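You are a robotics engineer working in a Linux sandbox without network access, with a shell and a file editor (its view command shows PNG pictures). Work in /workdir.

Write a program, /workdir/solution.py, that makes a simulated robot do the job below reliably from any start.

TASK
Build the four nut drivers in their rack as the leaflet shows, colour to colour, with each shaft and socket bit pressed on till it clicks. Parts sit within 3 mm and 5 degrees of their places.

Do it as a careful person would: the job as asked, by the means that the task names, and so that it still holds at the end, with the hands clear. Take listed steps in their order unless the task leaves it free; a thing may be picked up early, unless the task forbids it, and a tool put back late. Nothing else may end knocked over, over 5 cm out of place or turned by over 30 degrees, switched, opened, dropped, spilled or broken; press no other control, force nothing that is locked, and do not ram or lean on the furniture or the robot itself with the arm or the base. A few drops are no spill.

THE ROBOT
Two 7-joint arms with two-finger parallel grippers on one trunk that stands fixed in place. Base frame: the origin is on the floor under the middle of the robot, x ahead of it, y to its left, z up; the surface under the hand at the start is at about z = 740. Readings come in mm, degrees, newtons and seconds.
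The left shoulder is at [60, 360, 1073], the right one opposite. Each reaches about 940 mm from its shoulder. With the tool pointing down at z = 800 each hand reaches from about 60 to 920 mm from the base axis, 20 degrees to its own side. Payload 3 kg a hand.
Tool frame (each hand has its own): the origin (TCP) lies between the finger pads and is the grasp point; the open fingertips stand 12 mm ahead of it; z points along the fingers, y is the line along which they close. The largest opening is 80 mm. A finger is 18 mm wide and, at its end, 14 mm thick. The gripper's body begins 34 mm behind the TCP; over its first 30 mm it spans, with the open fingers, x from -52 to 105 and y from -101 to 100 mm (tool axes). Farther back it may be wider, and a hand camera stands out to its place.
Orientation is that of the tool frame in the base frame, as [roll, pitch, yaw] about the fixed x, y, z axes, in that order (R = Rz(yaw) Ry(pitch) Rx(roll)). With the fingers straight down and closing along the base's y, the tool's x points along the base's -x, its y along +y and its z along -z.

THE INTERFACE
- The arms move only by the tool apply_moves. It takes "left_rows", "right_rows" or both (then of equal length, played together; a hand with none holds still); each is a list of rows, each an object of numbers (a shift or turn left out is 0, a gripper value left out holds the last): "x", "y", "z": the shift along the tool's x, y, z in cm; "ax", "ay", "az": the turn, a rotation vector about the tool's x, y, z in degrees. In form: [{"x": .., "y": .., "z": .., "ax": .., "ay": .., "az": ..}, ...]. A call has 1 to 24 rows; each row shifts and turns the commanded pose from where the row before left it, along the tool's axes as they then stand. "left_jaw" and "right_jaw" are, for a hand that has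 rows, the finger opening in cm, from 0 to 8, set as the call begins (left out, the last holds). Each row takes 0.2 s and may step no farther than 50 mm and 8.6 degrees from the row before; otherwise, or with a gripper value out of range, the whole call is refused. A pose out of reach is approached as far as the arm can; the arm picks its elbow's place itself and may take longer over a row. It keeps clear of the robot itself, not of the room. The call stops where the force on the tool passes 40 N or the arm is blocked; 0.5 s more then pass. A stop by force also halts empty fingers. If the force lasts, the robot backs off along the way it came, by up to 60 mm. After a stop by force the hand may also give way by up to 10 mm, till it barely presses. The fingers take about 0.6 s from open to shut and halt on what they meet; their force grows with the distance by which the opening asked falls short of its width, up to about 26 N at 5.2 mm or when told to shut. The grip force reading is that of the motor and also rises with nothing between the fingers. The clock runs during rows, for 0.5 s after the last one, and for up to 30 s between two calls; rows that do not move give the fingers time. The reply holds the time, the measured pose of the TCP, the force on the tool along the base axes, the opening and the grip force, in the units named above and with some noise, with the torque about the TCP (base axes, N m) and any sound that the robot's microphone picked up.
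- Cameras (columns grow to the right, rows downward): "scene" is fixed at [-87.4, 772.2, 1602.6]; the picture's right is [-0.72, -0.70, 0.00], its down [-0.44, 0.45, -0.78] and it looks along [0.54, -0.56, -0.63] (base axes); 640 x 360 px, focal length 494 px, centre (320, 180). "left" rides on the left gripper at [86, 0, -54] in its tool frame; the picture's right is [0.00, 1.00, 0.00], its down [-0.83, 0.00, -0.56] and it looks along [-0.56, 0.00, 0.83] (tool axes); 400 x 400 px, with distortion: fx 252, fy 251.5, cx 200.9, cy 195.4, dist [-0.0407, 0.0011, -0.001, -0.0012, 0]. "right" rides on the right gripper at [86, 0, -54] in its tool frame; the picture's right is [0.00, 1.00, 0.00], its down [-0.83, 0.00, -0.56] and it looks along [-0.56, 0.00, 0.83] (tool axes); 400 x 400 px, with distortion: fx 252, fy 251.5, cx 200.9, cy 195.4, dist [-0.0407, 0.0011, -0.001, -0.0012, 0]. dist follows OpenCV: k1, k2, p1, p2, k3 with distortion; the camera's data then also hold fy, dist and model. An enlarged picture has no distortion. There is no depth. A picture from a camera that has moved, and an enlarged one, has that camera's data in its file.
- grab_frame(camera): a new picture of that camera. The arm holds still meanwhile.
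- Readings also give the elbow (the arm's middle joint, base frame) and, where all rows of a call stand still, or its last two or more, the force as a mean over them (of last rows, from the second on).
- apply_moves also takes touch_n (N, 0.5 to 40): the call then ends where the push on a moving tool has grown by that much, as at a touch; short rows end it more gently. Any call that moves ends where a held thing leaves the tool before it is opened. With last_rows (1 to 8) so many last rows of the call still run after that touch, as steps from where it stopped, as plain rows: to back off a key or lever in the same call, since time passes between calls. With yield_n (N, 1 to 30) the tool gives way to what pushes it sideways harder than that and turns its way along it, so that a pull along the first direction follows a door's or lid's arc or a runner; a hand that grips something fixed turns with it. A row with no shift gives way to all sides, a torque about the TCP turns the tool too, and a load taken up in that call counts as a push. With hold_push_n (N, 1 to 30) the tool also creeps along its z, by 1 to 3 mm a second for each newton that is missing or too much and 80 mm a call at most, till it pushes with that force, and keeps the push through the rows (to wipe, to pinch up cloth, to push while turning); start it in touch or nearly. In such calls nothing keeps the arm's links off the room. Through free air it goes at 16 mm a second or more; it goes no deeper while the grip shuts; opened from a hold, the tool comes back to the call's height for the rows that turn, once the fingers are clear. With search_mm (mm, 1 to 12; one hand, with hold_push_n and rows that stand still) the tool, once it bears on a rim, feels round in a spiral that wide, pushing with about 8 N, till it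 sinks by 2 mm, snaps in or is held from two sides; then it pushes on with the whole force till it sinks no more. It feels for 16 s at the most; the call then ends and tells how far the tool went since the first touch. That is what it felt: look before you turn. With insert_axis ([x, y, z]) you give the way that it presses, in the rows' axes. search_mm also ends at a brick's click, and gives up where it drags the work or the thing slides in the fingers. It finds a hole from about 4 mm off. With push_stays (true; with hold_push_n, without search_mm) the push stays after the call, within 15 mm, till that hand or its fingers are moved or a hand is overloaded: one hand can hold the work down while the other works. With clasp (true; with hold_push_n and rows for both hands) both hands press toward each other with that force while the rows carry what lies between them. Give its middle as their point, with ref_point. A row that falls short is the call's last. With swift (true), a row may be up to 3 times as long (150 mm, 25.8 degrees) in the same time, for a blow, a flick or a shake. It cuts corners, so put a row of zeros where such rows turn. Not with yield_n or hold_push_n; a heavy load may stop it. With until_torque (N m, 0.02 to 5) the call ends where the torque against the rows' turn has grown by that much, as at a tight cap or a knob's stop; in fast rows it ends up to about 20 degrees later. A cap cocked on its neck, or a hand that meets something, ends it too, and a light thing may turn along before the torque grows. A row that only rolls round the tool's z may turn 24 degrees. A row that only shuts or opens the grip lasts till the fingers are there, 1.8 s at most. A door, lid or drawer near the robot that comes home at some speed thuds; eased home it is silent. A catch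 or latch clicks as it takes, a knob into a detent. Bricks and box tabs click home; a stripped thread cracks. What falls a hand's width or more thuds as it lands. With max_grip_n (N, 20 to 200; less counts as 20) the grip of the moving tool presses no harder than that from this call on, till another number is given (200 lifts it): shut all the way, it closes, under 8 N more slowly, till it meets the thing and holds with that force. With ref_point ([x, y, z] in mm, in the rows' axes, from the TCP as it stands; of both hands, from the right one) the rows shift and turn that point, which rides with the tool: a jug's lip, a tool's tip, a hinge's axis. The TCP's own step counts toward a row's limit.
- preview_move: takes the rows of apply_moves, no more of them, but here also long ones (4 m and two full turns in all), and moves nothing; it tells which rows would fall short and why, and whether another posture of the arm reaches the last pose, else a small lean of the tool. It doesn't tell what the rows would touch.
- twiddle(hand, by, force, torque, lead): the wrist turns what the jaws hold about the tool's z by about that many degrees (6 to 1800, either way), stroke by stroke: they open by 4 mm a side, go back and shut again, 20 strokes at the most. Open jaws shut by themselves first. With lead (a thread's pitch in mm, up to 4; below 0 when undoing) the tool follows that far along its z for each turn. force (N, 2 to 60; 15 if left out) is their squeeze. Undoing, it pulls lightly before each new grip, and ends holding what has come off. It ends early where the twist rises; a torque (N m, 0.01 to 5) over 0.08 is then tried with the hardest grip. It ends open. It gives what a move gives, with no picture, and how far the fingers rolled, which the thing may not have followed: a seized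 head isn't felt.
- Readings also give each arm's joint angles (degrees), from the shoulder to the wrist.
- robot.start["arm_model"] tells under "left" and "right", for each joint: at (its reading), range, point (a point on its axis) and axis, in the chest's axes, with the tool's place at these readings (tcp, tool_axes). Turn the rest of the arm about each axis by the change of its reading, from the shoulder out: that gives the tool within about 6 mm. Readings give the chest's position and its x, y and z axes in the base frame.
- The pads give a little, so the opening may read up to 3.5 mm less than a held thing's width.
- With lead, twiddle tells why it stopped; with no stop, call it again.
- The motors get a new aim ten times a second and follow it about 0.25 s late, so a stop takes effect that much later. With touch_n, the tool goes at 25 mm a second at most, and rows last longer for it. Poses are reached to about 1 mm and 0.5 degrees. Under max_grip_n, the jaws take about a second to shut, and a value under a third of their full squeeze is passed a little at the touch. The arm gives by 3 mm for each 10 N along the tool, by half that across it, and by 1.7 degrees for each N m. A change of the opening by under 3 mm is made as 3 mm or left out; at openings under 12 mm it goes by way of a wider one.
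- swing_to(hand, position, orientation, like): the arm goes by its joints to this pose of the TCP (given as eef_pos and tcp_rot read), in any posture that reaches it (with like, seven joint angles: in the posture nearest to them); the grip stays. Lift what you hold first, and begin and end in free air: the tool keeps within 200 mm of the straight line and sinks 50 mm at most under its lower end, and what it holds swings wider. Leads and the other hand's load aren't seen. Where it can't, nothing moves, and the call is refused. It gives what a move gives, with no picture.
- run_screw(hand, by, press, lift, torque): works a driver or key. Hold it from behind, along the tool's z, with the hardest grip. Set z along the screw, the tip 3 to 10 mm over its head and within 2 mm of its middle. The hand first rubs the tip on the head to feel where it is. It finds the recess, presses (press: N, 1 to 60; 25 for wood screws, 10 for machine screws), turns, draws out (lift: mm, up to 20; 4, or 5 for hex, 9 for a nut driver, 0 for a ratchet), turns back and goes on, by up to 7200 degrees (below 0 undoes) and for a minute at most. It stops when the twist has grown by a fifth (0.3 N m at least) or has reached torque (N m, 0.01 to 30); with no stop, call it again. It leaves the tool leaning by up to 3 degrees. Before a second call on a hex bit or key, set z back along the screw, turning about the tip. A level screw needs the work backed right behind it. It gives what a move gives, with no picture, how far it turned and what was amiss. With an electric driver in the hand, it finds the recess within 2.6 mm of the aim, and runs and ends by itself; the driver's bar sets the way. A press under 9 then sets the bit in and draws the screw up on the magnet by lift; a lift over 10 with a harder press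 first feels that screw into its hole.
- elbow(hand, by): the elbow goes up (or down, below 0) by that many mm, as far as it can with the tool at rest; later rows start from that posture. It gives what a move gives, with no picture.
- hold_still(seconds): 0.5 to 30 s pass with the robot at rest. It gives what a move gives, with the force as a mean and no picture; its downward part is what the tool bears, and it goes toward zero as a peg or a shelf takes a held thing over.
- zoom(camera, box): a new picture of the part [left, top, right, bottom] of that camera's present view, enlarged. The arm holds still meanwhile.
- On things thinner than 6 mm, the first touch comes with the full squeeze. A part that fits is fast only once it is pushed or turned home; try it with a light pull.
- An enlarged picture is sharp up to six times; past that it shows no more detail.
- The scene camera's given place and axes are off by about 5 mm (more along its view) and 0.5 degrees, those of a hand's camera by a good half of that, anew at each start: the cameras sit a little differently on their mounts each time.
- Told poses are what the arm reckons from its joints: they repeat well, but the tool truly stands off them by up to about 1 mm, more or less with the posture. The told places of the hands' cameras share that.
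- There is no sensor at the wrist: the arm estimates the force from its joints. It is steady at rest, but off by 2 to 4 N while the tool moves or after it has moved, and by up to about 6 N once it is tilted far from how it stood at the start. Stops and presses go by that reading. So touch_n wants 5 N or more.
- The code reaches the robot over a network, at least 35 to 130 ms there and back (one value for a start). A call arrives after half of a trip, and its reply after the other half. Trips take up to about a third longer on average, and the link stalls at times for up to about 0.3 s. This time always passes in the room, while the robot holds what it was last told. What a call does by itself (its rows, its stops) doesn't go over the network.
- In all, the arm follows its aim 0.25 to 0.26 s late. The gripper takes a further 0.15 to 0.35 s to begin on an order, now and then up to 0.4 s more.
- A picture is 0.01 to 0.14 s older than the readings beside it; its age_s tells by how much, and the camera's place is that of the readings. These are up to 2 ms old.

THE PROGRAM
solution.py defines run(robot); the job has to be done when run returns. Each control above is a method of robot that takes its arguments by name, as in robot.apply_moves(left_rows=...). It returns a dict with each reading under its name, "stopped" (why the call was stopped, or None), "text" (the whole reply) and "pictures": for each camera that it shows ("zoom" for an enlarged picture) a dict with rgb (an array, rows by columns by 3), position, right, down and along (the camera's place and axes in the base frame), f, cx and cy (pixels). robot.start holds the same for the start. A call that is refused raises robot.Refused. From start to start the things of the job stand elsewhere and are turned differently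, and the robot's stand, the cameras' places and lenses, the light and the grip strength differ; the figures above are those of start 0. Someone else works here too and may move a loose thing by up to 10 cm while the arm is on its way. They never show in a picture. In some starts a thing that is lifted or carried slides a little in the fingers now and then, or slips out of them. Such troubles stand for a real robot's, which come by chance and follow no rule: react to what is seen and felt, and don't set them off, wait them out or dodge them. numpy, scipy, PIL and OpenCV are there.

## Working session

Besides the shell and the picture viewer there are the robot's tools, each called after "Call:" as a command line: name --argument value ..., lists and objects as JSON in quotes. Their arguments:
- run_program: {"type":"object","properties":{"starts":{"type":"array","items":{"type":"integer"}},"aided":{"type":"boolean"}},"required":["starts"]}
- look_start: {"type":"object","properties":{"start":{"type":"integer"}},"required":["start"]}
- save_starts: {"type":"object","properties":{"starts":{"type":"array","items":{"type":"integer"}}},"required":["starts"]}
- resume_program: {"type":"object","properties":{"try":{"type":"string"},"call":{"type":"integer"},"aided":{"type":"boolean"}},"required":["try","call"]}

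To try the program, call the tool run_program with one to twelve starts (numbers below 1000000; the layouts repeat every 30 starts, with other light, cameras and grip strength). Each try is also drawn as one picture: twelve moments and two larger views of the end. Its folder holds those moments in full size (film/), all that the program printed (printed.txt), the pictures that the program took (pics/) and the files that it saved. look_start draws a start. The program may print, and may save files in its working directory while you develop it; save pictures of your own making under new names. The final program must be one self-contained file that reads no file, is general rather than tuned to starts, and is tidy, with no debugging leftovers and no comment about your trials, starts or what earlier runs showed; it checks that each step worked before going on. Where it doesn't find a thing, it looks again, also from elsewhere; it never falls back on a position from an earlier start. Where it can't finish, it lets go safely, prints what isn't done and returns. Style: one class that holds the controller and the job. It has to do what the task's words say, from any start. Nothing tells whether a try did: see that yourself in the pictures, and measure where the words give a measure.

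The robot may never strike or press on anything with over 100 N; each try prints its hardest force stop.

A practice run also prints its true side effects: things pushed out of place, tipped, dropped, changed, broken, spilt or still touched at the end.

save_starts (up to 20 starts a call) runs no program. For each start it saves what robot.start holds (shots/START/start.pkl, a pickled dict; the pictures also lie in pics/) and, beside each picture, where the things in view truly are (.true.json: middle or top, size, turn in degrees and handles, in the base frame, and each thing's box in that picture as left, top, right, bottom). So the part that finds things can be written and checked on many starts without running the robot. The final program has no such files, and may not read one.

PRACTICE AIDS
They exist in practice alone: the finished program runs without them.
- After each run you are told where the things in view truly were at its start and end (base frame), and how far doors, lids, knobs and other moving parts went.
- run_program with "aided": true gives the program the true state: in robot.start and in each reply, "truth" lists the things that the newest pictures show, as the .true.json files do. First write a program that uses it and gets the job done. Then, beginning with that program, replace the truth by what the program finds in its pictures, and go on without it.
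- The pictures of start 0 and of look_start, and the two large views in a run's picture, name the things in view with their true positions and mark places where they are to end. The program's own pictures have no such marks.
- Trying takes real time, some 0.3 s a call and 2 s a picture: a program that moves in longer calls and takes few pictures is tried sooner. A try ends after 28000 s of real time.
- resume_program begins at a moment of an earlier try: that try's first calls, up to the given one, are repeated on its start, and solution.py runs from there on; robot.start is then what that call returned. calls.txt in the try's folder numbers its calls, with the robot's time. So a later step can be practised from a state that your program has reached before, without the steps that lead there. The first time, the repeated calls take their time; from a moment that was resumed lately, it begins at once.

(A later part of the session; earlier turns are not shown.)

```bash
cd /workdir && cat src/g_job.py
```

```text
    # ------------------------------------------------------------ taking a part and laying it down

    @staticmethod
    def grasps(part, direct):
        """Ways to grip a resting part, in groups: rotations, their merits, how far the tool may stay back from the
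        part's axis, the height gripped, the width there, and the width that the fingers have to straddle.

        A direct grip leads on to the part's place: it is at the top, or leaves the top free for the other hand."""
        size, axis, thick = SIZES[part.kind], part.pose[1][:, 2], thickness(part)
        if abs(axis[2]) > .6:
            R = frame(-np.sign(axis[2]) * axis, EY) @ turn(EZ, range(0, 360, 15))
            yield R, 0, 0, size.top_grip if axis[2] > 0 else size.length - size.top_grip - 3, thick, thick
        if abs(axis[2]) < .8:
            down = unit(axis * axis[2] - EZ)
            roll, pitch = grid((-20, -10, 0, 10, 20), (0, -10, -20) if direct else range(-36, 37, 12))
            slack = 8.9 + (0 if direct else 5 * abs(np.tan(np.radians(pitch))))
            ways = [(0, size.side_grip)]
            if not direct:
                ways = list(itertools.product((-30, -15, 0, 15, 30, 150, 165, 180, 195, 210), size.length / 2 + np.array([0, -6, 6])))
                ways += [(skew, size.length / 2) for skew in (75, 90, 105, 255, 270, 285) if size.length < 60]
            for skew, height in ways:
                R = frame(down, np.cross(axis, down)) @ turn(EX, roll) @ turn(EZ, skew) @ turn(EY, pitch)
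                cosine, sine, _ = abs(turn(EZ, skew)[0])
                merit = -(abs(roll) + abs(pitch)) / 8 - 12 * sine * cosine - sine - abs(height - size.length / 2) / 6 * (not direct)
                yield R, merit, slack, height, size.length if sine > .9 else thick, 25 * sine + thick * cosine

    def plan(self, part, direct, finished=False):
        """The best grasp of a resting part that a hand can make without touching anything else, or None."""
        ground, things, options = self.ground(), self.things([part], finished), []
        for R, merit, slack, height, width, span in self.grasps(part, direct):
            for gap, liking in ((6, 0), (4, -1.5), (2.5, -4)):
                opening = span + 2 * gap
                tips = np.concatenate([gripper_boxes(opening)[:2], gripper_boxes(width)[:2]])
                centred = np.tile(to_world(part.pose, height * EZ), (len(R), 1)), R
                # The fingertips go as far past the part's axis as the ground lets them.
                back = np.minimum(np.full(len(R), 2.), slack)
                for _ in range(25):
                    low = clearance(solids(backed(centred, back[:, None]), tips), ground, 2) < 1.35
                    back += .5 * low
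                    if not (low & (back < slack)).any():
                        break
                poses = backed(centred, back[:, None])
                swept = solids(poses, gripper_boxes(opening) - [HOVER * EZ, 0 * EZ])
                gaps = np.minimum(clearance(swept, things, 12), clearance(swept[:, 2:], ground, 12))
                worth = merit + liking + 5 * np.log(np.maximum(gaps, .1) / 12) - back / 3 - angle(R[..., 2], -EZ) / 12
                options += [(worth[k], poses[0][k], R[k], opening, height, width) for k in np.flatnonzero((gaps > 2) & (back <= slack))]
        if not options:
            return None
        worth, p, R, *details = map(np.array, zip(*options))
        best, upright = None, part.pose[1][2, 2] > .8
        for hand in SIDE:
            merit = worth - np.linalg.norm(p - self.chain[hand].points[0], axis=1) / 150
            if direct:
                merit += self.docking(hand if upright else OTHER[hand], part)[1]
            for by in (0, HOVER):
                merit = self.ease(hand, backed((p, R), by), merit, np.concatenate([ground, things, self.parked(OTHER[hand])]), 200)
            k = merit.argmax()
            if merit[k] > (best.merit if best else -np.inf):
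                opening, height, width = (values[k] for values in details)
                best = SimpleNamespace(merit=merit[k], hand=hand, grip=compose(inverse((p[k], R[k])), part.pose),
                                       opening=opening, height=height, width=width)
        return best

    def pick(self, part, direct):
        """Grips a part and lifts it; returns the hand."""
        for _ in range(3):
            plan = self.plan(part, direct)
            if not plan:
                raise Setback('no hand gets at it')
            hand, before = plan.hand, middle(part)
            self.log('plan', part, hand, direct, plan.merit, compose(part.pose, inverse(plan.grip)), plan.opening, plan.height, plan.grip[0])
            self.park(OTHER[hand])
            self.travel(hand, backed(compose(part.pose, inverse(plan.grip)), HOVER))
            self.jaws(hand, plan.opening)
            self.confirm(part, hand)
            if np.linalg.norm(middle(part) - before) < 4:
                break
        grasp = compose(part.pose, inverse(plan.grip))
        self.settle(hand, backed(grasp, 20 + SIZES[part.kind].length - plan.height if part.pose[1][2, 2] > .8 else 24))
        self.reach_for(hand, grasp)
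        self.grip(hand, part, plan.height, plan.width)
        self.draw_back(hand, HOVER)
        return hand

    def confirm(self, part, hand):
        """Makes sure that a part still rests where it is thought to."""
        if not self.refit(part, self.close_up(hand, ends(part), 20), 12):
            part.state = 'unseen'
            raise Setback('it is not where it was')

    def reach_for(self, hand, grasp):
        """The last stretch to a grasp, ending at any touch."""
        for _ in range(2):
            if not self.drive(hand, grasp, step=3, touch_n=8) or np.linalg.norm(self.pose(hand)[0] - grasp[0]) < 1.5:
                return
            self.say(hand, 'touched')
            self.draw_back(hand, 6)
        self.mistrust(grasp[0])
        raise Setback('the fingers met something')

    def mistrust(self, point):
        """Has the parts that lie round a point looked for afresh."""
        for part in self.standing():
            if abs(part.pose[1][2, 2]) < .5 and np.linalg.norm(middle(part) - point) < 110:
                part.state = 'unseen'

    def grip(self, hand, part, height, width):
        """Shuts the fingers on a part, which they centre and square up."""
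        self.jaws(hand, 0)
        self.say(hand, 'grip')
        if not width - 4 < self.width(hand) < width + 1.5:
            self.jaws(hand, width + 10)
            if part.state == 'loose':
                part.state = 'unseen'
            raise Setback('the fingers missed it')
        pose = self.pose(hand)
        axis = unit(part.pose[1][:, 2] @ pose[1] * (EY if width > thickness(part) else EX + EZ))
        base = to_local(pose, to_world(part.pose, height * EZ)) * (1, 0, 1) - height * axis
        self.held[hand], part.state = SimpleNamespace(part=part, grip=(base, frame(axis, EY + EZ))), 'held'

    def release(self, hand):
        """Lets go of what a hand holds, and draws the hand back."""
        hold, self.held[hand] = self.held[hand], None
        self.jaws(hand, self.width(hand) + 10)
        self.draw_back(hand, HOVER)
        return hold.part

    def put_down(self, hand):
        """Lays a held part on a free spot of the board, from where it can be taken directly even when all else is built."""
        part, grip = self.held[hand].part, self.held[hand].grip
        axis, length = grip[1][:, 2], SIZES[part.kind].length
        x, y, heading = grid(range(-100, -19, 16), range(-290, 291, 20), (0, 30, -30, 90, -90))
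        spots, spin = to_world(self.board, np.column_stack([x, y, 0 * x]).astype(float)), self.board[1] @ turn(EZ, heading)
        standing = abs(axis[2]) > .9
        R = spin @ (DOWN if standing else frame(EX, -EZ) @ frame(axis, EZ).T)
        poses = spots + EZ * (length if standing else thickness(part)) / 2 - R @ to_world(grip, length / 2 * EZ), R
        again = spots + 15 * EZ - spin[..., 0] * (length / 2 - SIZES[part.kind].side_grip), spin @ DOWN
        gaps = np.minimum(clearance(self.hand_solids(hand, poses, 50), self.things(), 20),
                          clearance(solids(again, gripper_boxes(40)), self.things([part], True), 20))
        merit = np.where(gaps > 4, gaps / 2 - abs(heading) / 30 - np.hypot(x + 50, y) / 60, -np.inf)
        self.park(OTHER[hand])
        room = np.concatenate([self.ground(), self.things()])
        fetch = np.max([self.ease(h, again, merit, room, 200) + self.docking(h if standing and axis[2] < 0 else OTHER[h], part)[1]
                        for h in SIDE], 0)
        merit = self.ease(hand, poses, np.maximum(fetch, merit - 100), self.room(hand), 200)
        pose = shifted(self.travel(hand, *best_of(shifted(poses, 30 * EZ), merit)), -30 * EZ)
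        self.log('put down', pose, merit.max())
        if self.drive(hand, shifted(pose, 5 * EZ), step=4, touch_n=10):
            self.mistrust(pose[0])
            raise Setback('something lies in the way')
        self.drive(hand, shifted(pose, -2 * EZ), step=1, touch_n=6)
        self.say(hand, 'down')
        lying = compose((np.array([*self.pose(hand)[0][:2], pose[0][2]]), pose[1]), grip)
        part.pose, part.state = lying, 'loose'
        self.release(hand)
        self.confirm(part, hand)

    # ------------------------------------------------------------ from hand to hand

    def meeting(self, giver, opening):
        """The best poses for a hand to hold out its part to the other one."""
        part, grip = self.held[giver].part, self.held[giver].grip
        x, y, z, heading, pitch = grid((-130, -80, -30), (-120, -60, 0, 60, 120), (150, 190, 230, 270, 310), (90, 70, 50), (88, 75, 60))
        poses = to_world(self.board, np.column_stack([x, y, z])), turn(EZ, -SIDE[giver] * heading) @ turn(EY, -pitch) @ DOWN
        room, merits = np.concatenate([self.ground(), self.things()]), []
        for side in (1, -1):
            takes = compose(compose(poses, grip), (SIZES[part.kind].top_grip * EZ, frame(-EZ, side * np.cross(EZ, grip[1][1]))))
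            gaps = np.minimum(clearance(self.hand_solids(giver, poses), room),
                              clearance(solids(takes, gripper_boxes(opening)), room))
            merit = -z / 30 - np.hypot(x + 50, y / 1.5) / 40 - angle(takes[1][..., 2], -EZ) / 15 + gaps / 10
            merit = self.ease(giver, poses, np.where(gaps > 25, merit, -np.inf), room, 300)
            merits.append(self.ease(OTHER[giver], takes, merit, room, 100))
        self.log('meeting', best_of(poses, np.max(merits, 0))[:1], np.max(merits))
        return best_of(poses, np.max(merits, 0))

    def check_grip(self, hand):
        """Looks how far a held part has slid along its own axis; returns the view."""
        pose, hold = self.pose(hand), self.held[hand]
        part = hold.part
        part.pose = compose(pose, hold.grip)
        view, axis, merits = self.close_up(hand, ends(part), 22), part.pose[1][:, 2], {}
        for by in (-6, 0, 6) if part.kind == 'bit' else range(-24, 13, 6):
            guess = model(part.kind, part.colour, shifted(part.pose, by * axis), (pose[1], (1.5, .4, 1.5), (.3, 1, .3)))
            slide(guess, view, 3, self.standing(), axis)
            fit([guess], [view], self.standing())
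            merits[quality(guess) + .08 * (by == 0)] = (middle(guess) - middle(part)) @ axis if by else 0
        self.log('slid', part, merits[max(merits)], max(merits))
        part.pose = shifted(part.pose, merits[max(merits)] * axis)
        hold.grip = compose(inverse(pose), part.pose)
        return view

    def look_at_offer(self, giver):
        """Places a held part by both cameras, as the other hand has to reckon with it."""
        pose, hold = self.pose(giver), self.held[giver]
        part = hold.part
        views = [self.check_grip(giver), self.close_up(OTHER[giver], ends(part), 18)]
        told = views[1].eye
        align(views[1], part, 6, self.standing())
        part.doubt = pose[1], (2, .6, 2), (.5, 4, .5)
        fit([part], views, self.standing())
        self.log('offered', part, compose(inverse(pose), part.pose)[0] - hold.grip[0], compose(inverse(pose), part.pose)[1][:, 2], views[1].fitted_eye - told)
        if quality(part) < .25:
            raise Setback('it does not show between the fingers')
        hold.grip = compose(inverse(pose), part.pose)
        part.pose = shifted(part.pose, told - views[1].fitted_eye)

    def hand_over(self, giver):
        """Passes a part to the other hand, which takes it by its top; returns that hand."""
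        taker, hold = OTHER[giver], self.held[giver]
        part, size = hold.part, SIZES[hold.part.kind]
        opening = thickness(part) + 13
        self.park(taker)
        self.travel(giver, *self.meeting(giver, opening))
        pose = self.pose(giver)
        part.pose = compose(pose, hold.grip)

        def grasp(side):
            axis = part.pose[1][:, 2]
            return to_world(part.pose, size.top_grip * EZ), frame(-axis, side * np.cross(axis, pose[1][:, 1]))

        side = max((1, -1), key=lambda side: postures(self.chain[taker], some(grasp(side), None))[1][0])
        self.jaws(taker, opening)
        self.travel(taker, backed(grasp(side), HOVER + size.length - size.top_grip))
        self.look_at_offer(giver)
        self.settle(taker, backed(grasp(side), 16 + size.length - size.top_grip))
        self.reach_for(taker, grasp(side))
        self.grip(taker, part, size.top_grip, thickness(part))
        self.release(giver)
        return taker

    # ------------------------------------------------------------ putting a part in

    def docking(self, hand, part):
        """The best way to turn a hand that puts a part in from above, and its merit."""
        heading, stack = np.arange(-180, 180, 15), [self.parts[kind, part.colour] for kind in KINDS]
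        poses = np.tile(self.seat(part) + SIZES[part.kind].top_grip * EZ, (len(heading), 1)), turn(EZ, heading) @ DOWN
        gaps = clearance(solids(poses, gripper_boxes(thickness(part) + 12)), self.things(stack), 12)
        merit = np.where(gaps > 3, gaps / 2 - abs(heading + 45 * SIDE[hand]) / 15, -np.inf)
        for height in (0, SIZES[part.kind].depth + 25):
            merit = self.ease(hand, shifted(poses, height * EZ), merit, self.ground())
        return poses[1][merit.argmax()], merit.max()

    def target(self, part):
        """What a part goes into, as a thing to fit, and the middle of its mouth in that thing's frame."""
        if part.kind == 'handle':
            mouth = np.array([0, HOLE_Y[part.colour], RACK_TOP])
            return model('rack', 'dark', self.rack, (np.eye(3), (2, 2, .2), (.05, .05, .05)), holes=[mouth[1]], pivot=mouth), mouth
        thing = model('handle' if part.kind == 'shaft' else 'driver', part.colour, self.parts['handle', part.colour].pose,
                      (np.eye(3), (2, 2, .5), (1.5, 1.5, .1)))
        return thing, thing.shape[-1, 0] * EZ

    def observe(self, hand, point):
        """Takes the other hand's camera to where it sees a point under this hand from the side; returns the hands that see it."""
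        (p, R), observer = self.pose(hand), OTHER[hand]
        column = solids((p, np.eye(3)), [((-95, -95, 20), (95, 95, 200))])
        poses = self.vantage(observer, point, (18, 26, 35, 45), (260, 300, 350),
                             lambda sight: 12 * np.minimum(abs(sight @ R[:, 1]), .85) + 4 * SIDE[hand] * sight[:, 1],
                             (36, 24, 10), np.concatenate([self.room(observer), column]))
        self.jaws(observer, 80)
        arrived = self.attempt(self.travel, observer, *poses)
        self.log('observer', self.pose(observer), 0 if arrived else np.inf)
        return [hand, observer] if arrived else [hand]

    def compare(self, part, hands):
        """Looks at a held part and what it goes into, and places both; returns where the part's base belongs."""
        target, mouth = self.target(part)
        below = {'handle': 0, 'shaft': 30, 'bit': 80}[part.kind]
        points = np.vstack([ends(part), to_world(target.pose, [mouth, mouth - below * EZ])])
        views = [self.close_up(hand, points, 20) for hand in hands]
        others = [other for other in self.standing() if other.colour != part.colour]
        slide(target, views[0], 7, others + [part], ways=LEVEL)
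        slide(part, views[0], 7, others + [target])
        for view in views[1:]:
            align(view, target, 7, others + [part])
            slide(part, view, 7, others + [target])
        fit([part, target], views, others)
        self.log('compare', part, target, [v.fitted_eye - v.eye for v in views])
        if quality(target) < .35:
            self.review()
            raise Setback('its place does not look as it should')
        if quality(part) < .3:
            raise Setback('it does not show between the fingers')
        return to_world(target.pose, mouth - SIZES[part.kind].depth * EZ)

    def insert(self, hand):
        """Puts an upright part in its place, lets go and checks that it sits."""
        hold = self.held[hand]
        part, depth = hold.part, SIZES[hold.part.kind].depth
        R, seat = self.docking(hand, part)[0], self.seat(part)

        def over(height):
            """The tool's pose that holds the part upright, so high over its seat."""
            axis = R @ hold.grip[1][:, 2]
            upright = turn(np.cross(axis, EZ), angle(axis, EZ)) @ R
            return seat + height * EZ - upright @ hold.grip[0], upright

        self.park(OTHER[hand])
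        self.travel(hand, over(depth + 25))
        hands = self.observe(hand, seat + depth * EZ)
        for _ in range(3):
            self.move(hand, over(depth + 10), step=8)
            pose = self.pose(hand)
            part.pose, part.doubt = compose(pose, hold.grip), (pose[1], (1.5, .4, 1.5), (.3, 1, .3))
            seat = self.compare(part, hands)
            self.log('grip', compose(inverse(pose), part.pose)[0], hold.grip[0], compose(inverse(pose), part.pose)[1][:, 2], seat - self.seat(part))
            hold.grip = compose(inverse(pose), part.pose)
            self.settle(hand, over(depth + 2.5), .35)
            if self.press(hand, over):
                break
            self.move(hand, shifted(self.aim[hand], EZ * (over(depth + 6)[0] - self.aim[hand][0])), step=5)
        else:
            raise Setback('it does not go in')
        self.mark_seated(part)
        self.release(hand)
        if not self.sits(part, hands[::-1]):
            part.state = 'unseen'
            raise Setback('it does not sit')

    def press(self, hand, over):
        """Lowers a part into its place and presses it home; tells whether it got there."""
        part = self.held[hand].part
        depth, self.sounds = SIZES[part.kind].depth, ''

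        def height():
            return self.pose(hand)[0][2] - over(0)[0][2]

        if not self.drive(hand, over(depth - 4), step=1, touch_n=6):
            self.drive(hand, over(-5), step=1 if part.kind == 'bit' else 2, touch_n=8)
        self.say(hand, 'touch %.1f' % height())
        if part.kind == 'handle':
            return height() < 3
        if 'snap' not in self.sounds and not -2.5 < height() < min(depth + 3, 22):
            return False
        if part.kind == 'bit':
            # The square hole takes the drive once in every quarter turn.
            limits, wrist = self.chain[hand].limits[6], self.joints(hand)[0, 6]
            spins = turn(EZ, np.sign(wrist - limits.mean()) * np.arange(4, 25, 4))
            for _ in range(5):
                if height() < 4:
                    break
                (p, R), base = self.aim[hand], to_world(self.aim[hand], self.held[hand].grip[0])
                self.drive(hand, *[(base + spin @ (p - base), spin @ R) for spin in spins], hold_push_n=13)
                self.say(hand, 'turn %.1f' % height())
        for force in (22, 30):
            if 'snap' not in self.sounds and -3 < height() < depth * .6:
                self.drive(hand, pause=6, hold_push_n=force)
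                self.say(hand, 'press %.1f' % height())
        part.clicked = 'snap' in self.sounds
        self.drive(hand, self.pose(hand))
        self.say(hand, 'eased %.1f' % height())
        return part.clicked

    # ------------------------------------------------------------ the job

    def holder(self):
        return next((hand for hand in SIDE if self.held[hand]), None)

    def move_aside(self, part):
        self.empty_hands()
        self.put_down(self.pick(part, False))

    def build(self, part):
        """Brings a part to its place from whatever state it is in."""
        if part.state != 'held':
            self.empty_hands()
        if part.state == 'loose':
            if not self.plan(part, True):
                self.move_aside(part)
            self.pick(part, True)
        if part.state == 'held':
            hand = self.holder()
            self.insert(hand if self.held[hand].grip[1][2, 2] < -.8 else self.hand_over(hand))

    def back_off(self):
        """Draws the hands away from whatever they are near, empty ones first."""
        for hand in sorted(SIDE, key=lambda hand: bool(self.held[hand])):
            if clearance(self.hand_solids(hand, self.pose(hand))[None], self.room(hand))[0] < 12:
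                self.draw_back(hand, HOVER)

    def attempt(self, step, *arguments):
        """Runs a step; tells whether it worked."""
        try:
            step(*arguments)
            return True
        except (Setback, self.robot.Refused) as why:
            self.log('SETBACK', step.__name__, why)
        if step != self.back_off:
            self.attempt(self.back_off)
        return False

    def find_lost(self):
        for part in self.parts.values():
            if part.state == 'unseen' and part.searches < 2:
                self.attempt(self.search, part)

    def review(self):
        """Looks afresh where the rack stands, and whether all that was put in still sits."""
        self.find_rack()
        for part in self.inspect([part for part in self.parts.values() if part.state == 'seated']):
            part.state = 'unseen'

    def empty_hands(self):
        if self.holder():
            self.put_down(self.holder())

    def free_bits(self):
        """Lays out afresh each bit that the finished drivers would shut in."""
        for _, colour in itertools.product(range(2), COLOURS):
            self.find_lost()
            bit = self.parts['bit', colour]
            if bit.state == 'loose' and not self.plan(bit, True, True):
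                now, later = (self.plan(bit, False, finished) for finished in (False, True))
                if now and (not later or now.merit > later.merit + 3):
                    self.attempt(self.move_aside, bit)

    def assemble(self):
        """Puts in all the handles, then all the shafts, then all the bits, as far as they are not in yet."""
        for level, kind in enumerate(KINDS):
            if kind != 'bit':
                self.free_bits()
            for _, colour, _ in itertools.product(range(2), COLOURS, range(3)):
                self.find_lost()
                part, below = self.parts[kind, colour], [self.parts[lower, colour] for lower in KINDS[:level]]
                if part.state in ('loose', 'held') and all(lower.state == 'seated' for lower in below):
                    self.attempt(self.build, part)
        self.attempt(self.empty_hands)

    def work(self):
        if any(self.attempt(self.survey) for _ in range(3)):
            for _ in range(2):
                self.assemble()
                self.attempt(self.review)
                if all(part.state == 'seated' for part in self.parts.values()):
                    break
        for hand in SIDE:
            self.attempt(self.park, hand)
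```

```bash
cd /workdir && cat dev.py x5.py mk.sh ed.py mock.py mall.sh rp2.py; ls; ls tries 2>/dev/null | tail -20
```

```text
# ======== development harness
import warnings; warnings.simplefilter('ignore')
import pickle, json, time, sys, copy, traceback
np.set_printoptions(precision=2, suppress=True, linewidth=220)
class Tap:
    def __init__(s, robot):
        s.r = robot; s.Refused = robot.Refused; s.start = dict(robot.start); s.n = 0; s.truth = {}
        s.take(robot.start)
    def take(s, r):
        for t in r.get('truth') or (): s.truth[t['name']] = t
    def __getattr__(s, k):
        f = getattr(s.r, k)
        def g(**kw):
            s.n += 1; r = f(**kw); s.take(r)
            return r
        return g
def fmt(x):
    if isinstance(x, SimpleNamespace) and hasattr(x, 'kind'):
        return '<%s %s %s %s ax %s m %s>' % (x.colour, x.kind, getattr(x, 'state', ''), None if x.pose is None else middle(x), None if x.pose is None else x.pose[1][:, 2], [None if m is None else round(m, 2) for m in x.match])
    if isinstance(x, tuple) and len(x) == 2 and getattr(x[1], 'shape', 0) == (3, 3):
        return '(%s %s)' % (x[0], Rotation.from_matrix(x[1]).as_euler('xyz', degrees=True).round(1))
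    if isinstance(x, (list, tuple)): return '[' + ' '.join(fmt(v) for v in x) + ']'
    if isinstance(x, (float, np.floating)): return '%.2f' % x
    return str(x)
LOG = open('log.txt', 'w') if __name__ != 'vt' and 'vt.py' not in sys.argv[0] else sys.stdout
class Dev(Builder):
    def __init__(s, robot):
        super().__init__(Tap(robot)); s.nv = 0
    def view(s, hand, picture):
        v = super().view(hand, picture); v.n = s.nv; v.hand = hand; s.nv += 1
        d = dict(vars(v)); d['rgb'] = cv2.imencode('.png', v.rgb.astype(np.uint8))[1]; d['channels'] = {}
        d['world'] = s.state(); d['truth'] = s.robot.truth
        pickle.dump(d, open('v%03d.pkl' % v.n, 'wb'))
        return v
    def state(s):
        return {k: getattr(s, k) for k in ('board', 'rack', 'clutter', 'held', 'parts', 'lens', 'aim', 'chain')} | {'now': {k: v for k, v in s.now.items() if k != 'pictures'}}
    def log(s, tag, *a):
        tr = ''
        for x in a[:1]:
            if isinstance(x, SimpleNamespace) and hasattr(x, 'kind'):
                t = s.robot.truth.get('%s %s %s' % (x.colour, 'socket' if x.kind == 'bit' else 'driver', x.kind))
                if t and x.pose is not None: tr = ' TRUE %s tilt %s err %s' % (t['centre'], t['tilt'], ends(x).mean(0) - t['centre'])
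        print('#%d v%d t%.0f %s:' % (s.robot.n, s.nv - 1, s.now['t'], tag), *[fmt(x) for x in a], tr, file=LOG, flush=True)
    def say(s, h, tag=''):
        n = s.now; s.log(tag, h, n[h + '_eef_pos'], n[h + '_tcp_rot'], 'F', n[h + '_contact_force'], 'w', n[h + '_width'], 'J', np.round(n[h + '_joint angles']).astype(int), s.sounds, (n['stopped'] or '')[:70])
    def swing(s, hand, pose, qs):
        q0, t, q, n0 = s.joints(hand)[0], s.now['t'], qs[-1], s.robot.n
        try: super().swing(hand, pose, qs)
        finally:
            d = np.degrees(s.joints(hand) - q)[0]; late = s.now['t'] - t - np.degrees(abs(q - q0)).max() / 40
            if s.robot.n == n0 + 1 and (abs(d).max() > 10 or s.now['stopped']): s.say(hand, '  swing (IK diff %s late %.1f)' % (d.round(), late))
    def route(s, hand, goal):
        way = super().route(hand, goal)
        if not way: s.log('no way', hand, goal); pickle.dump((s.state(), hand, goal), open('noway%d.pkl' % s.robot.n, 'wb'))
        return way
def run(robot):
    d = Dev(robot)
    try: d.work()
    except Exception: traceback.print_exc(file=LOG); traceback.print_exc()
    print(' '.join('%s%s:%s' % (c[0], k[0], p.state) for (k, c), p in d.parts.items() if p.state != 'seated'), 't', d.now['t'], 'cpu', time.process_time())
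#!/bin/bash
cd /workdir; cat src/*.py dev.py "$@" > solution.py; python -c "import ast;ast.parse(open('solution.py').read())"
import re
def sub(f, a, b, n=1):
    f='/workdir/src/'+f+'.py'; s=open(f).read(); assert s.count(a)>=1, (f,a)
    if n==1: assert s.count(a)==1, (f,a,s.count(a))
    open(f,'w').write(s.replace(a,b))
def func(f, name, new, indent='    '):
    f='/workdir/src/'+f+'.py'; s=open(f).read()
    m=re.search(r'(?ms)^(%s@staticmethod\n)?%sdef %s\(.*?(?=^%s(def |@|# ---)|^class |\Z)'%(indent,indent,name,indent), s); assert m, name
    tail=re.search(r'\n*\Z', m.group(0)).group(0)
    open(f,'w').write(s[:m.start()]+(new.strip('\n')+tail if new else '')+s[m.end():])
from vt import *
import truth as TR
W=V(21,29).world
class Mock(Builder):
    def __init__(s,n,verbose=False,rng=None):
        s.__dict__.update(copy.deepcopy({k:W[k] for k in ('lens','chain')})); s.verbose=verbose; s.events=[]; s.n=n
        T=TR.truth(n); s.sounds=''; s.held={h:None for h in SIDE}; s.t=0; s.q={}; s.w={h:80 for h in SIDE}; s.aim={}; s.low=99
        r=np.array(T['driver rack']['centre'],float); s.rack=(np.array([r[0],r[1],749.]),np.eye(3)); s.board=shifted(s.rack,-45*EX)
        L=T.get('nut driver leaflet',{'yaw':-90,'centre':r+(268,0,0)}); Rl=turn(EZ,L['yaw']+90); foot=(np.array([L['centre'][0],L['centre'][1],740.])-Rl@[98,0,0]*1,Rl)
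        s.clutter=np.concatenate([solids((foot[0],foot[1]@turn(EY,25)),[((-4,-218,-5),(10,218,305))]),solids(foot,[((60,-218,0),(200,218,120))])])
        s.parts={(k,c):model(k,c,state='loose',searches=0) for k in KINDS for c in COLOURS}
        for c in COLOURS:
            h=s.parts['handle',c]; h.pose=posed(h,to_world(s.board,(30,CRADLE_Y[c],13)),EX)
            s.parts['shaft',c].pose=(to_world(s.board,(-80,STAND_Y[c],3)),np.eye(3))
            b=s.parts['bit',c]; t=T[c+' socket bit']; a=turn(EZ,t['yaw'])@turn(EY,t['tilt'])@EZ
            if rng is not None and t['tilt']==90: a=turn(EZ,rng.uniform(0,360))@a
            p=np.array(t['centre'],float)
            if t['tilt']==90: p[2]=(749 if p[2]>752 else 740)+BIT_RADIUS[c]
            b.pose=posed(b,p-1.5*a,a)
        for h in SIDE:
            s.aim[h]=PARK[h]; s.q[h]=postures(s.chain[h],some(s.aim[h],None))[0]
    def pose(s,h): return s.aim[h]
    def joints(s,h): return s.q[h]
    def width(s,h): return s.w[h]
    def log(s,tag,*a):
        if s.verbose: print('t%.0f'%s.t,tag,*[fmt(x) for x in a])
        if tag=='SETBACK': s.events.append('%s:%s:%s'%(s.cur,a[0],a[1]))
        if tag=='put down': s.events.append('relay %s %.0f'%(s.cur,s.pm))
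        if tag=='plan' and a[2] and a[3]<-9: s.events.append('hard %s %.0f'%(a[0].colour[0]+a[0].kind[0],a[3]))
        if tag=='plan': s.pm=a[3]; s.cur=a[0].colour[0]+a[0].kind[0]
        if tag=='observer' and not np.isfinite(a[1]): s.events.append('no observer '+s.cur)
    cur=''
    def say(s,*a): pass
    def survey(s): pass
    def search(s,part,views=()): raise Setback('unseen')
    def jaws(s,h,o):
        if o: s.w[h]=o; s.t+=1.1
    def grip(s,h,part,height,width):
        s.w[h]=width-.5; s.t+=1.2; super().grip(h,part,height,width)
    def swing(s,h,pose,q):
        q=q[-1]
        s.t+=np.degrees(abs(q-s.q[h])).max()/40+.6; s.aim[h]=pose; s.q[h]=q[None]
    def drive(s,h,*poses,step=45.,pause=0,**o):
        for p in poses:
            s.t+=.2*(int(np.linalg.norm(p[0]-s.aim[h][0])/step)+1)
            q,m=solve(s.chain[h],some(p,None),s.q[h],8)
            if m[0]<0: return 'short'
            s.aim[h]=p; s.q[h]=q
        s.t+=.6
    def confirm(s,part,h): pass
    def look_at_offer(s,g): pass
    def compare(s,part,hands): return s.seat(part)
    def press(s,h,over): s.move(h,over(0),step=2); return True
    def sits(s,part,hands): return True
    def find_rack(s): pass
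    def glance(s,h): pass
    robot=SimpleNamespace(Refused=KeyError)
if __name__=='__main__':
    for n in map(int,sys.argv[1:]) if len(sys.argv)>1 else range(28):
        m=Mock(n,len(sys.argv)==2); t=time.time(); m.work()
        print(n,'t %.0f cpu %.0f'%(m.t,time.time()-t),[c[0]+k[0] for (k,c),p in m.parts.items() if p.state!='seated'],list(dict.fromkeys(m.events)),flush=True)
def why(n):
    class M(Mock):
        def route(s,hand,goal):
            way=super().route(hand,goal)
            if way: return way
            else:
                room=s.room(hand); chain=s.chain[hand]; qg,m=postures(chain,some(goal,None))
                print(n,s.cur,hand,traceback.extract_stack()[-3].name,traceback.extract_stack()[-4].name,'from',fmt(s.aim[hand]),np.degrees(s.q[hand]).round(),'to',fmt(goal),np.degrees(qg).round(),m,'other',s.aim[OTHER[hand]][0])
                A=s.exits(hand,s.aim[hand],s.joints(hand),room); B=s.exits(hand,goal,qg,room)
                print(' exits',[int(a[0]) for a in A],[int(a[0]) for a in B],'gaps',s.gaps(hand,s.q[hand],room),s.gaps(hand,qg,room))
                r=[]
                for (_,a,qa),(_,b,qb) in itertools.product(A,B):
                    q=np.linspace(qa,qb,40); p=forward(chain,q)[0]; along=unit(b[0]-a[0]); aside=p-a[0]-np.outer(np.clip((p-a[0])@along,0,np.linalg.norm(b[0]-a[0])),along)
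                    r.append((int(s.gaps(hand,q,room).min()),int(np.linalg.norm(aside,axis=1).max()),int(p[:,2].min()-min(a[0][2],b[0][2]))))
                print(' ',sorted(r)[::-1][:8]); raise KeyboardInterrupt
    try: M(n).work()
    except KeyboardInterrupt: pass
(python mock.py $(seq 0 2 29) > /tmp/a.txt 2>&1 & python mock.py $(seq 1 2 29) > /tmp/b.txt 2>&1; wait); cat /tmp/a.txt /tmp/b.txt | sort -n | cut -c1-250
import sys; A2=sys.argv[1:]; sys.argv=['x']; exec(open('/workdir/rp.py').read().split("if __name__=='__main__':\n    res")[0])
def ident(key,ns,colour,verbose=True):
    views=[V(key,n) for n in ns]; b=offline(views[-1].world); rec=[]
    for (k,c),p in b.parts.items():
        q=model(k,c); p.shape=q.shape; p.pivot=q.pivot
    b.log=lambda t,*a: rec.append((t,copy.deepcopy(a))); seen=[]
    for v in views:
        f=b.strays(v,colour)
        if not f: return print(key,ns,'no blob')
        seen.append(max(f,key=lambda o:o.size.prod()*np.exp(-angle(o.sight,v.axes[2]*0+rays(v,[200,200]))/4)))
    ok=b.recognise(colour,views,seen)
    if not rec: return print(key,ns,'no guess')
    g=rec[-1][1][0]; t=views[-1].truth.get(tname(colour,g.kind),{'centre':np.zeros(3),'tilt':-1})
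    print(key,ns,rec[-1][0],colour,g.kind,'ax',g.pose[1][:,2],'tilt',t['tilt'],'q %.2f'%quality(g),'err',ends(g).mean(0)-t['centre'],fmt(rec[0][1][1]),'%.2f'%rec[0][1][2])
    return g,views
if __name__=='__main__' and A2:
    for c in cases(A2[0].split(','),['identify']):
        if len(A2)<2 or c[4]==A2[1] : ident(c[0],list(range(c[1]-c[6]+1,c[1]+1)),c[3])
cal.py
colstat.py
dev.py
ed.py
grid.py
kin.py
lib0.py
lib1.py
mall.sh
meas.py
mk.sh
mock.py
mont.py
old
pics
rp.py
rp2.py
runs
shots
sl.py
sm.py
solution.py
src
start0
t1.py
t2.py
t3.py
t4.py
t5.py
t6.py
truth.py
vt.py
x1.py
x2.py
x3.py
x4.py
x5.py
x6.py
```

```bash
cd /workdir && cat vt.py sm.py truth.py
```

```text
import json,time,pickle,glob
for _f in sorted(glob.glob('/workdir/src/*.py')): pass
exec(''.join(open(_f).read() for _f in sorted(glob.glob('/workdir/src/*.py')))+open('/workdir/dev.py').read())
np.set_printoptions(precision=2,suppress=True,linewidth=170)
def draw(view,things,S=2):
    I=cv2.resize(np.ascontiguousarray(view.rgb[...,::-1]).astype(np.uint8),None,fx=S,fy=S,interpolation=cv2.INTER_CUBIC)
    e=view.eye; view.eye=getattr(view,'fitted_eye',e)
    for t in things:
        _,_,px,ac,_,_=outline(t,view,things)
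        for p in px: cv2.circle(I,tuple(int(round(v)) for v in ((p+.5)*S-.5)*4),4,(255,255,255) if t.colour!='dark' else (0,255,0),-1,cv2.LINE_AA,2)
    view.eye=e
    return I
def wire(I,view,S,col=(255,0,255),k=1):
    sg=np.column_stack(grid(*[(-1,1)]*3))
    for s in S:
        c=s[0]+sg*s[1]@s[2:]
        if ((c-view.eye)@view.axes[2]).min()<10: continue
        p=(project(view,c)*k).round().astype(int)
        for i in range(8):
            for b in (1,2,4):
                if not i&b: cv2.line(I,tuple(map(int,p[i])),tuple(map(int,p[i|b])),col,1,cv2.LINE_AA)
    return I
def tile(ims,cols,out='/tmp/m.png'):
    while len(ims)%cols: ims.append(np.zeros_like(ims[0]))
    cv2.imwrite(out,np.vstack([np.hstack(ims[i:i+cols]) for i in range(0,len(ims),cols)]))
def rundir(run):
    r,_,st=str(run).partition('.'); return glob.glob('/workdir/runs/%03d_start%s'%(int(r),st or '*'))[0]
def V(run,n):
    d=pickle.load(open(rundir(run)+'/v%03d.pkl'%n,'rb')); d['rgb']=cv2.imdecode(d['rgb'],1).astype(np.float32); return SimpleNamespace(**d)
def bgr(v): return np.ascontiguousarray(v.rgb[...,::-1]).astype(np.uint8)
def offline(state):
    b=Builder.__new__(Builder); b.__dict__.update(state); b.log=lambda tag,*a: print(tag,*[fmt(x) for x in a]); b.sounds=''; return b
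def label(I,t):
    cv2.putText(I,str(t),(4,16),0,.55,(0,0,0),3); cv2.putText(I,str(t),(4,16),0,.55,(255,255,255),1); return I
if __name__=='__main__':
    import sys
    run=sys.argv[1]; cols=int(sys.argv[2]); ns=[]
    for a in sys.argv[3:]:
        if '.' in a: run=a
        else: ns+=[(run,n) for n in range(int(a.split('-')[0]),int(a.split('-')[-1])+1)]
    tile([label(bgr(V(r,n)),'%s %d %s'%(r,n,V(r,n).hand)) for r,n in ns],cols)
import sys,re,glob
def short(l):
    l=re.sub(r'(\d)\.(\d)\d',r'\1.\2',l); l=re.sub(r'\s+',' ',l); l=l.replace('[ ','[').replace(' ]',']')
    l=re.sub(r' J \[.*?\]','',l); l=re.sub(r'stopped in row (\d+).*',r'STOP\1',l); return l.strip()
def lines(r):
    a,_,b=r.partition('.'); return open(glob.glob('/workdir/runs/%03d_start%s/log.txt'%(int(a),b))[0]).read().split('\n')
if __name__=='__main__':
    if '.' in sys.argv[1]:
        lo,hi=int(sys.argv[2]),int(sys.argv[3]); pat=sys.argv[4] if len(sys.argv)>4 else ''
        for l in lines(sys.argv[1]):
            m=re.match(r'#(\d+)',l)
            if (not m or lo<=int(m.group(1))<=hi) and re.search(pat,l) and l: print(short(l)[:250])
    else:
        for d in sorted(glob.glob('/workdir/runs/%03d_start*'%int(sys.argv[1]))):
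            print('==',d.split('/')[-1],open(d+'/printed.txt').read().strip()[-200:]); cur=''; last=None; out=[]
            for l in open(d+'/log.txt'):
                m=re.search(r'plan: <(\w+) (\w+)',l)
                if m: cur=m.group(1)[0]+m.group(2)[0]
                if re.search('SETBACK|no way|refused|Traceback|Error|touched|put down',l):
                    k=re.sub(r'^#\d+ v\d+ t\d+ ','',short(l)).replace('SETBACK: ','')
                    k=re.sub(r'(touched|put down|no way):.*',r'\1',k)[:70]
                    if (cur,k)==last: out[-1]+='+'
                    else: out.append('%s %s %s'%(l.split()[0],cur,k))
                    last=cur,k
            print('; '.join(out))
import json,pickle,numpy as np
def truth(s):
    T={}
    for c in ('scene','left','right'):
        for t in json.load(open(f'/workdir/shots/{s}/pics/000_{c}.true.json'))['things']: T[t['name']]=t
    return T
def start(s): return pickle.load(open(f'/workdir/shots/{s}/start.pkl','rb'))
```

View /workdir/start0/pics/000_scene.png

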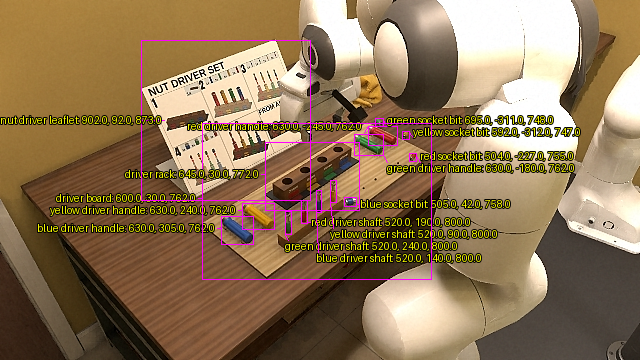

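```bash
cd /workdir && export OMP_NUM_THREADS=1 && python sm.py 26 | cut -c1-1500; ls runs/026*/ | head -30
```

```text
== 026_start0 t 864.8 cpu 44.162318983
#434 gb put down; #458 gb build it does not show between the fingers
== 026_start11 yb:unseen gb:unseen t 1546.2 cpu 94.567221978
#121 rb put down; #174 gh build it is not where it was; #191 gh build the fingers missed it+; #280 bh build it slipped out of the fingers; #515 yb put down; #535 yb build it slipped out of the fingers; #570 yb put down; #592 yb build it slipped out of the fingers; #664 yb search it is nowhere to be seen+; #738 gb build it is not where it was; #766 gb search it is nowhere to be seen+; #852 bb put down
== 026_start16 yh:loose ys:loose yb:loose t 1144.3 cpu 72.320472543
#69 rb put down; #80 yh build it is not where it was; #146 yh build it does not go in+; #180 yh put down; #181 yh build something lies in the way; #195 yh put down; #196 yh build something lies in the way; #210 yh put down; #211 yh build something lies in the way; #225 yh put down; #226 yh build something lies in the way; #240 yh put down; #241 yh build something lies in the way; #255 yh put down; #256 yh build something lies in the way; #270 yh put down; #271 yh build something lies in the way; #285 yh put down; #286 yh build something lies in the way; #299 yh put down; #300 yh build something lies in the way; #341 yh build its place does not look as it should; #344 yh build it slipped out of the fingers; #358 yh build no hand gets at it; #613 gb build it does not show between the fingers+; #719 bb put down; #787 bb build no hand gets at it+++++
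== 026_start26 rs:unseen rb:unseen t 1192.8 cpu 89.056600923
#68 yh build no hand gets at it; #81 yh build the fingers missed it++++; #492 rb build it slipped out of the fingers; #523 rb search it is nowhere to be seen+; #565 bb put down; #721 yb put down
== 026_start3 gb:unseen t 983.7 cpu 65.709501126
#406 gb put down; #443 gb build it slipped out of the fingers; #472 gb search it is nowhere to be seen+; #585 bb put down
== 026_start7 gb:unseen t 1003.3 cpu 51.800534824
#161 rh build it slipped out of the fingers; #456 gb build it slipped out of the fingers; #488 gb search it is nowhere to be seen+; #578 bb put down
runs/026_start0/:
calls.txt
film
film.png
log.txt
pics
printed.txt
solution.py
v000.pkl
v001.pkl
v002.pkl
v003.pkl
v004.pkl
v005.pkl
v006.pkl
v007.pkl
v008.pkl
v009.pkl
v010.pkl
v011.pkl
v012.pkl
v013.pkl
v014.pkl
v015.pkl
v016.pkl
v017.pkl
v018.pkl
v019.pkl
v020.pkl
v021.pkl
```

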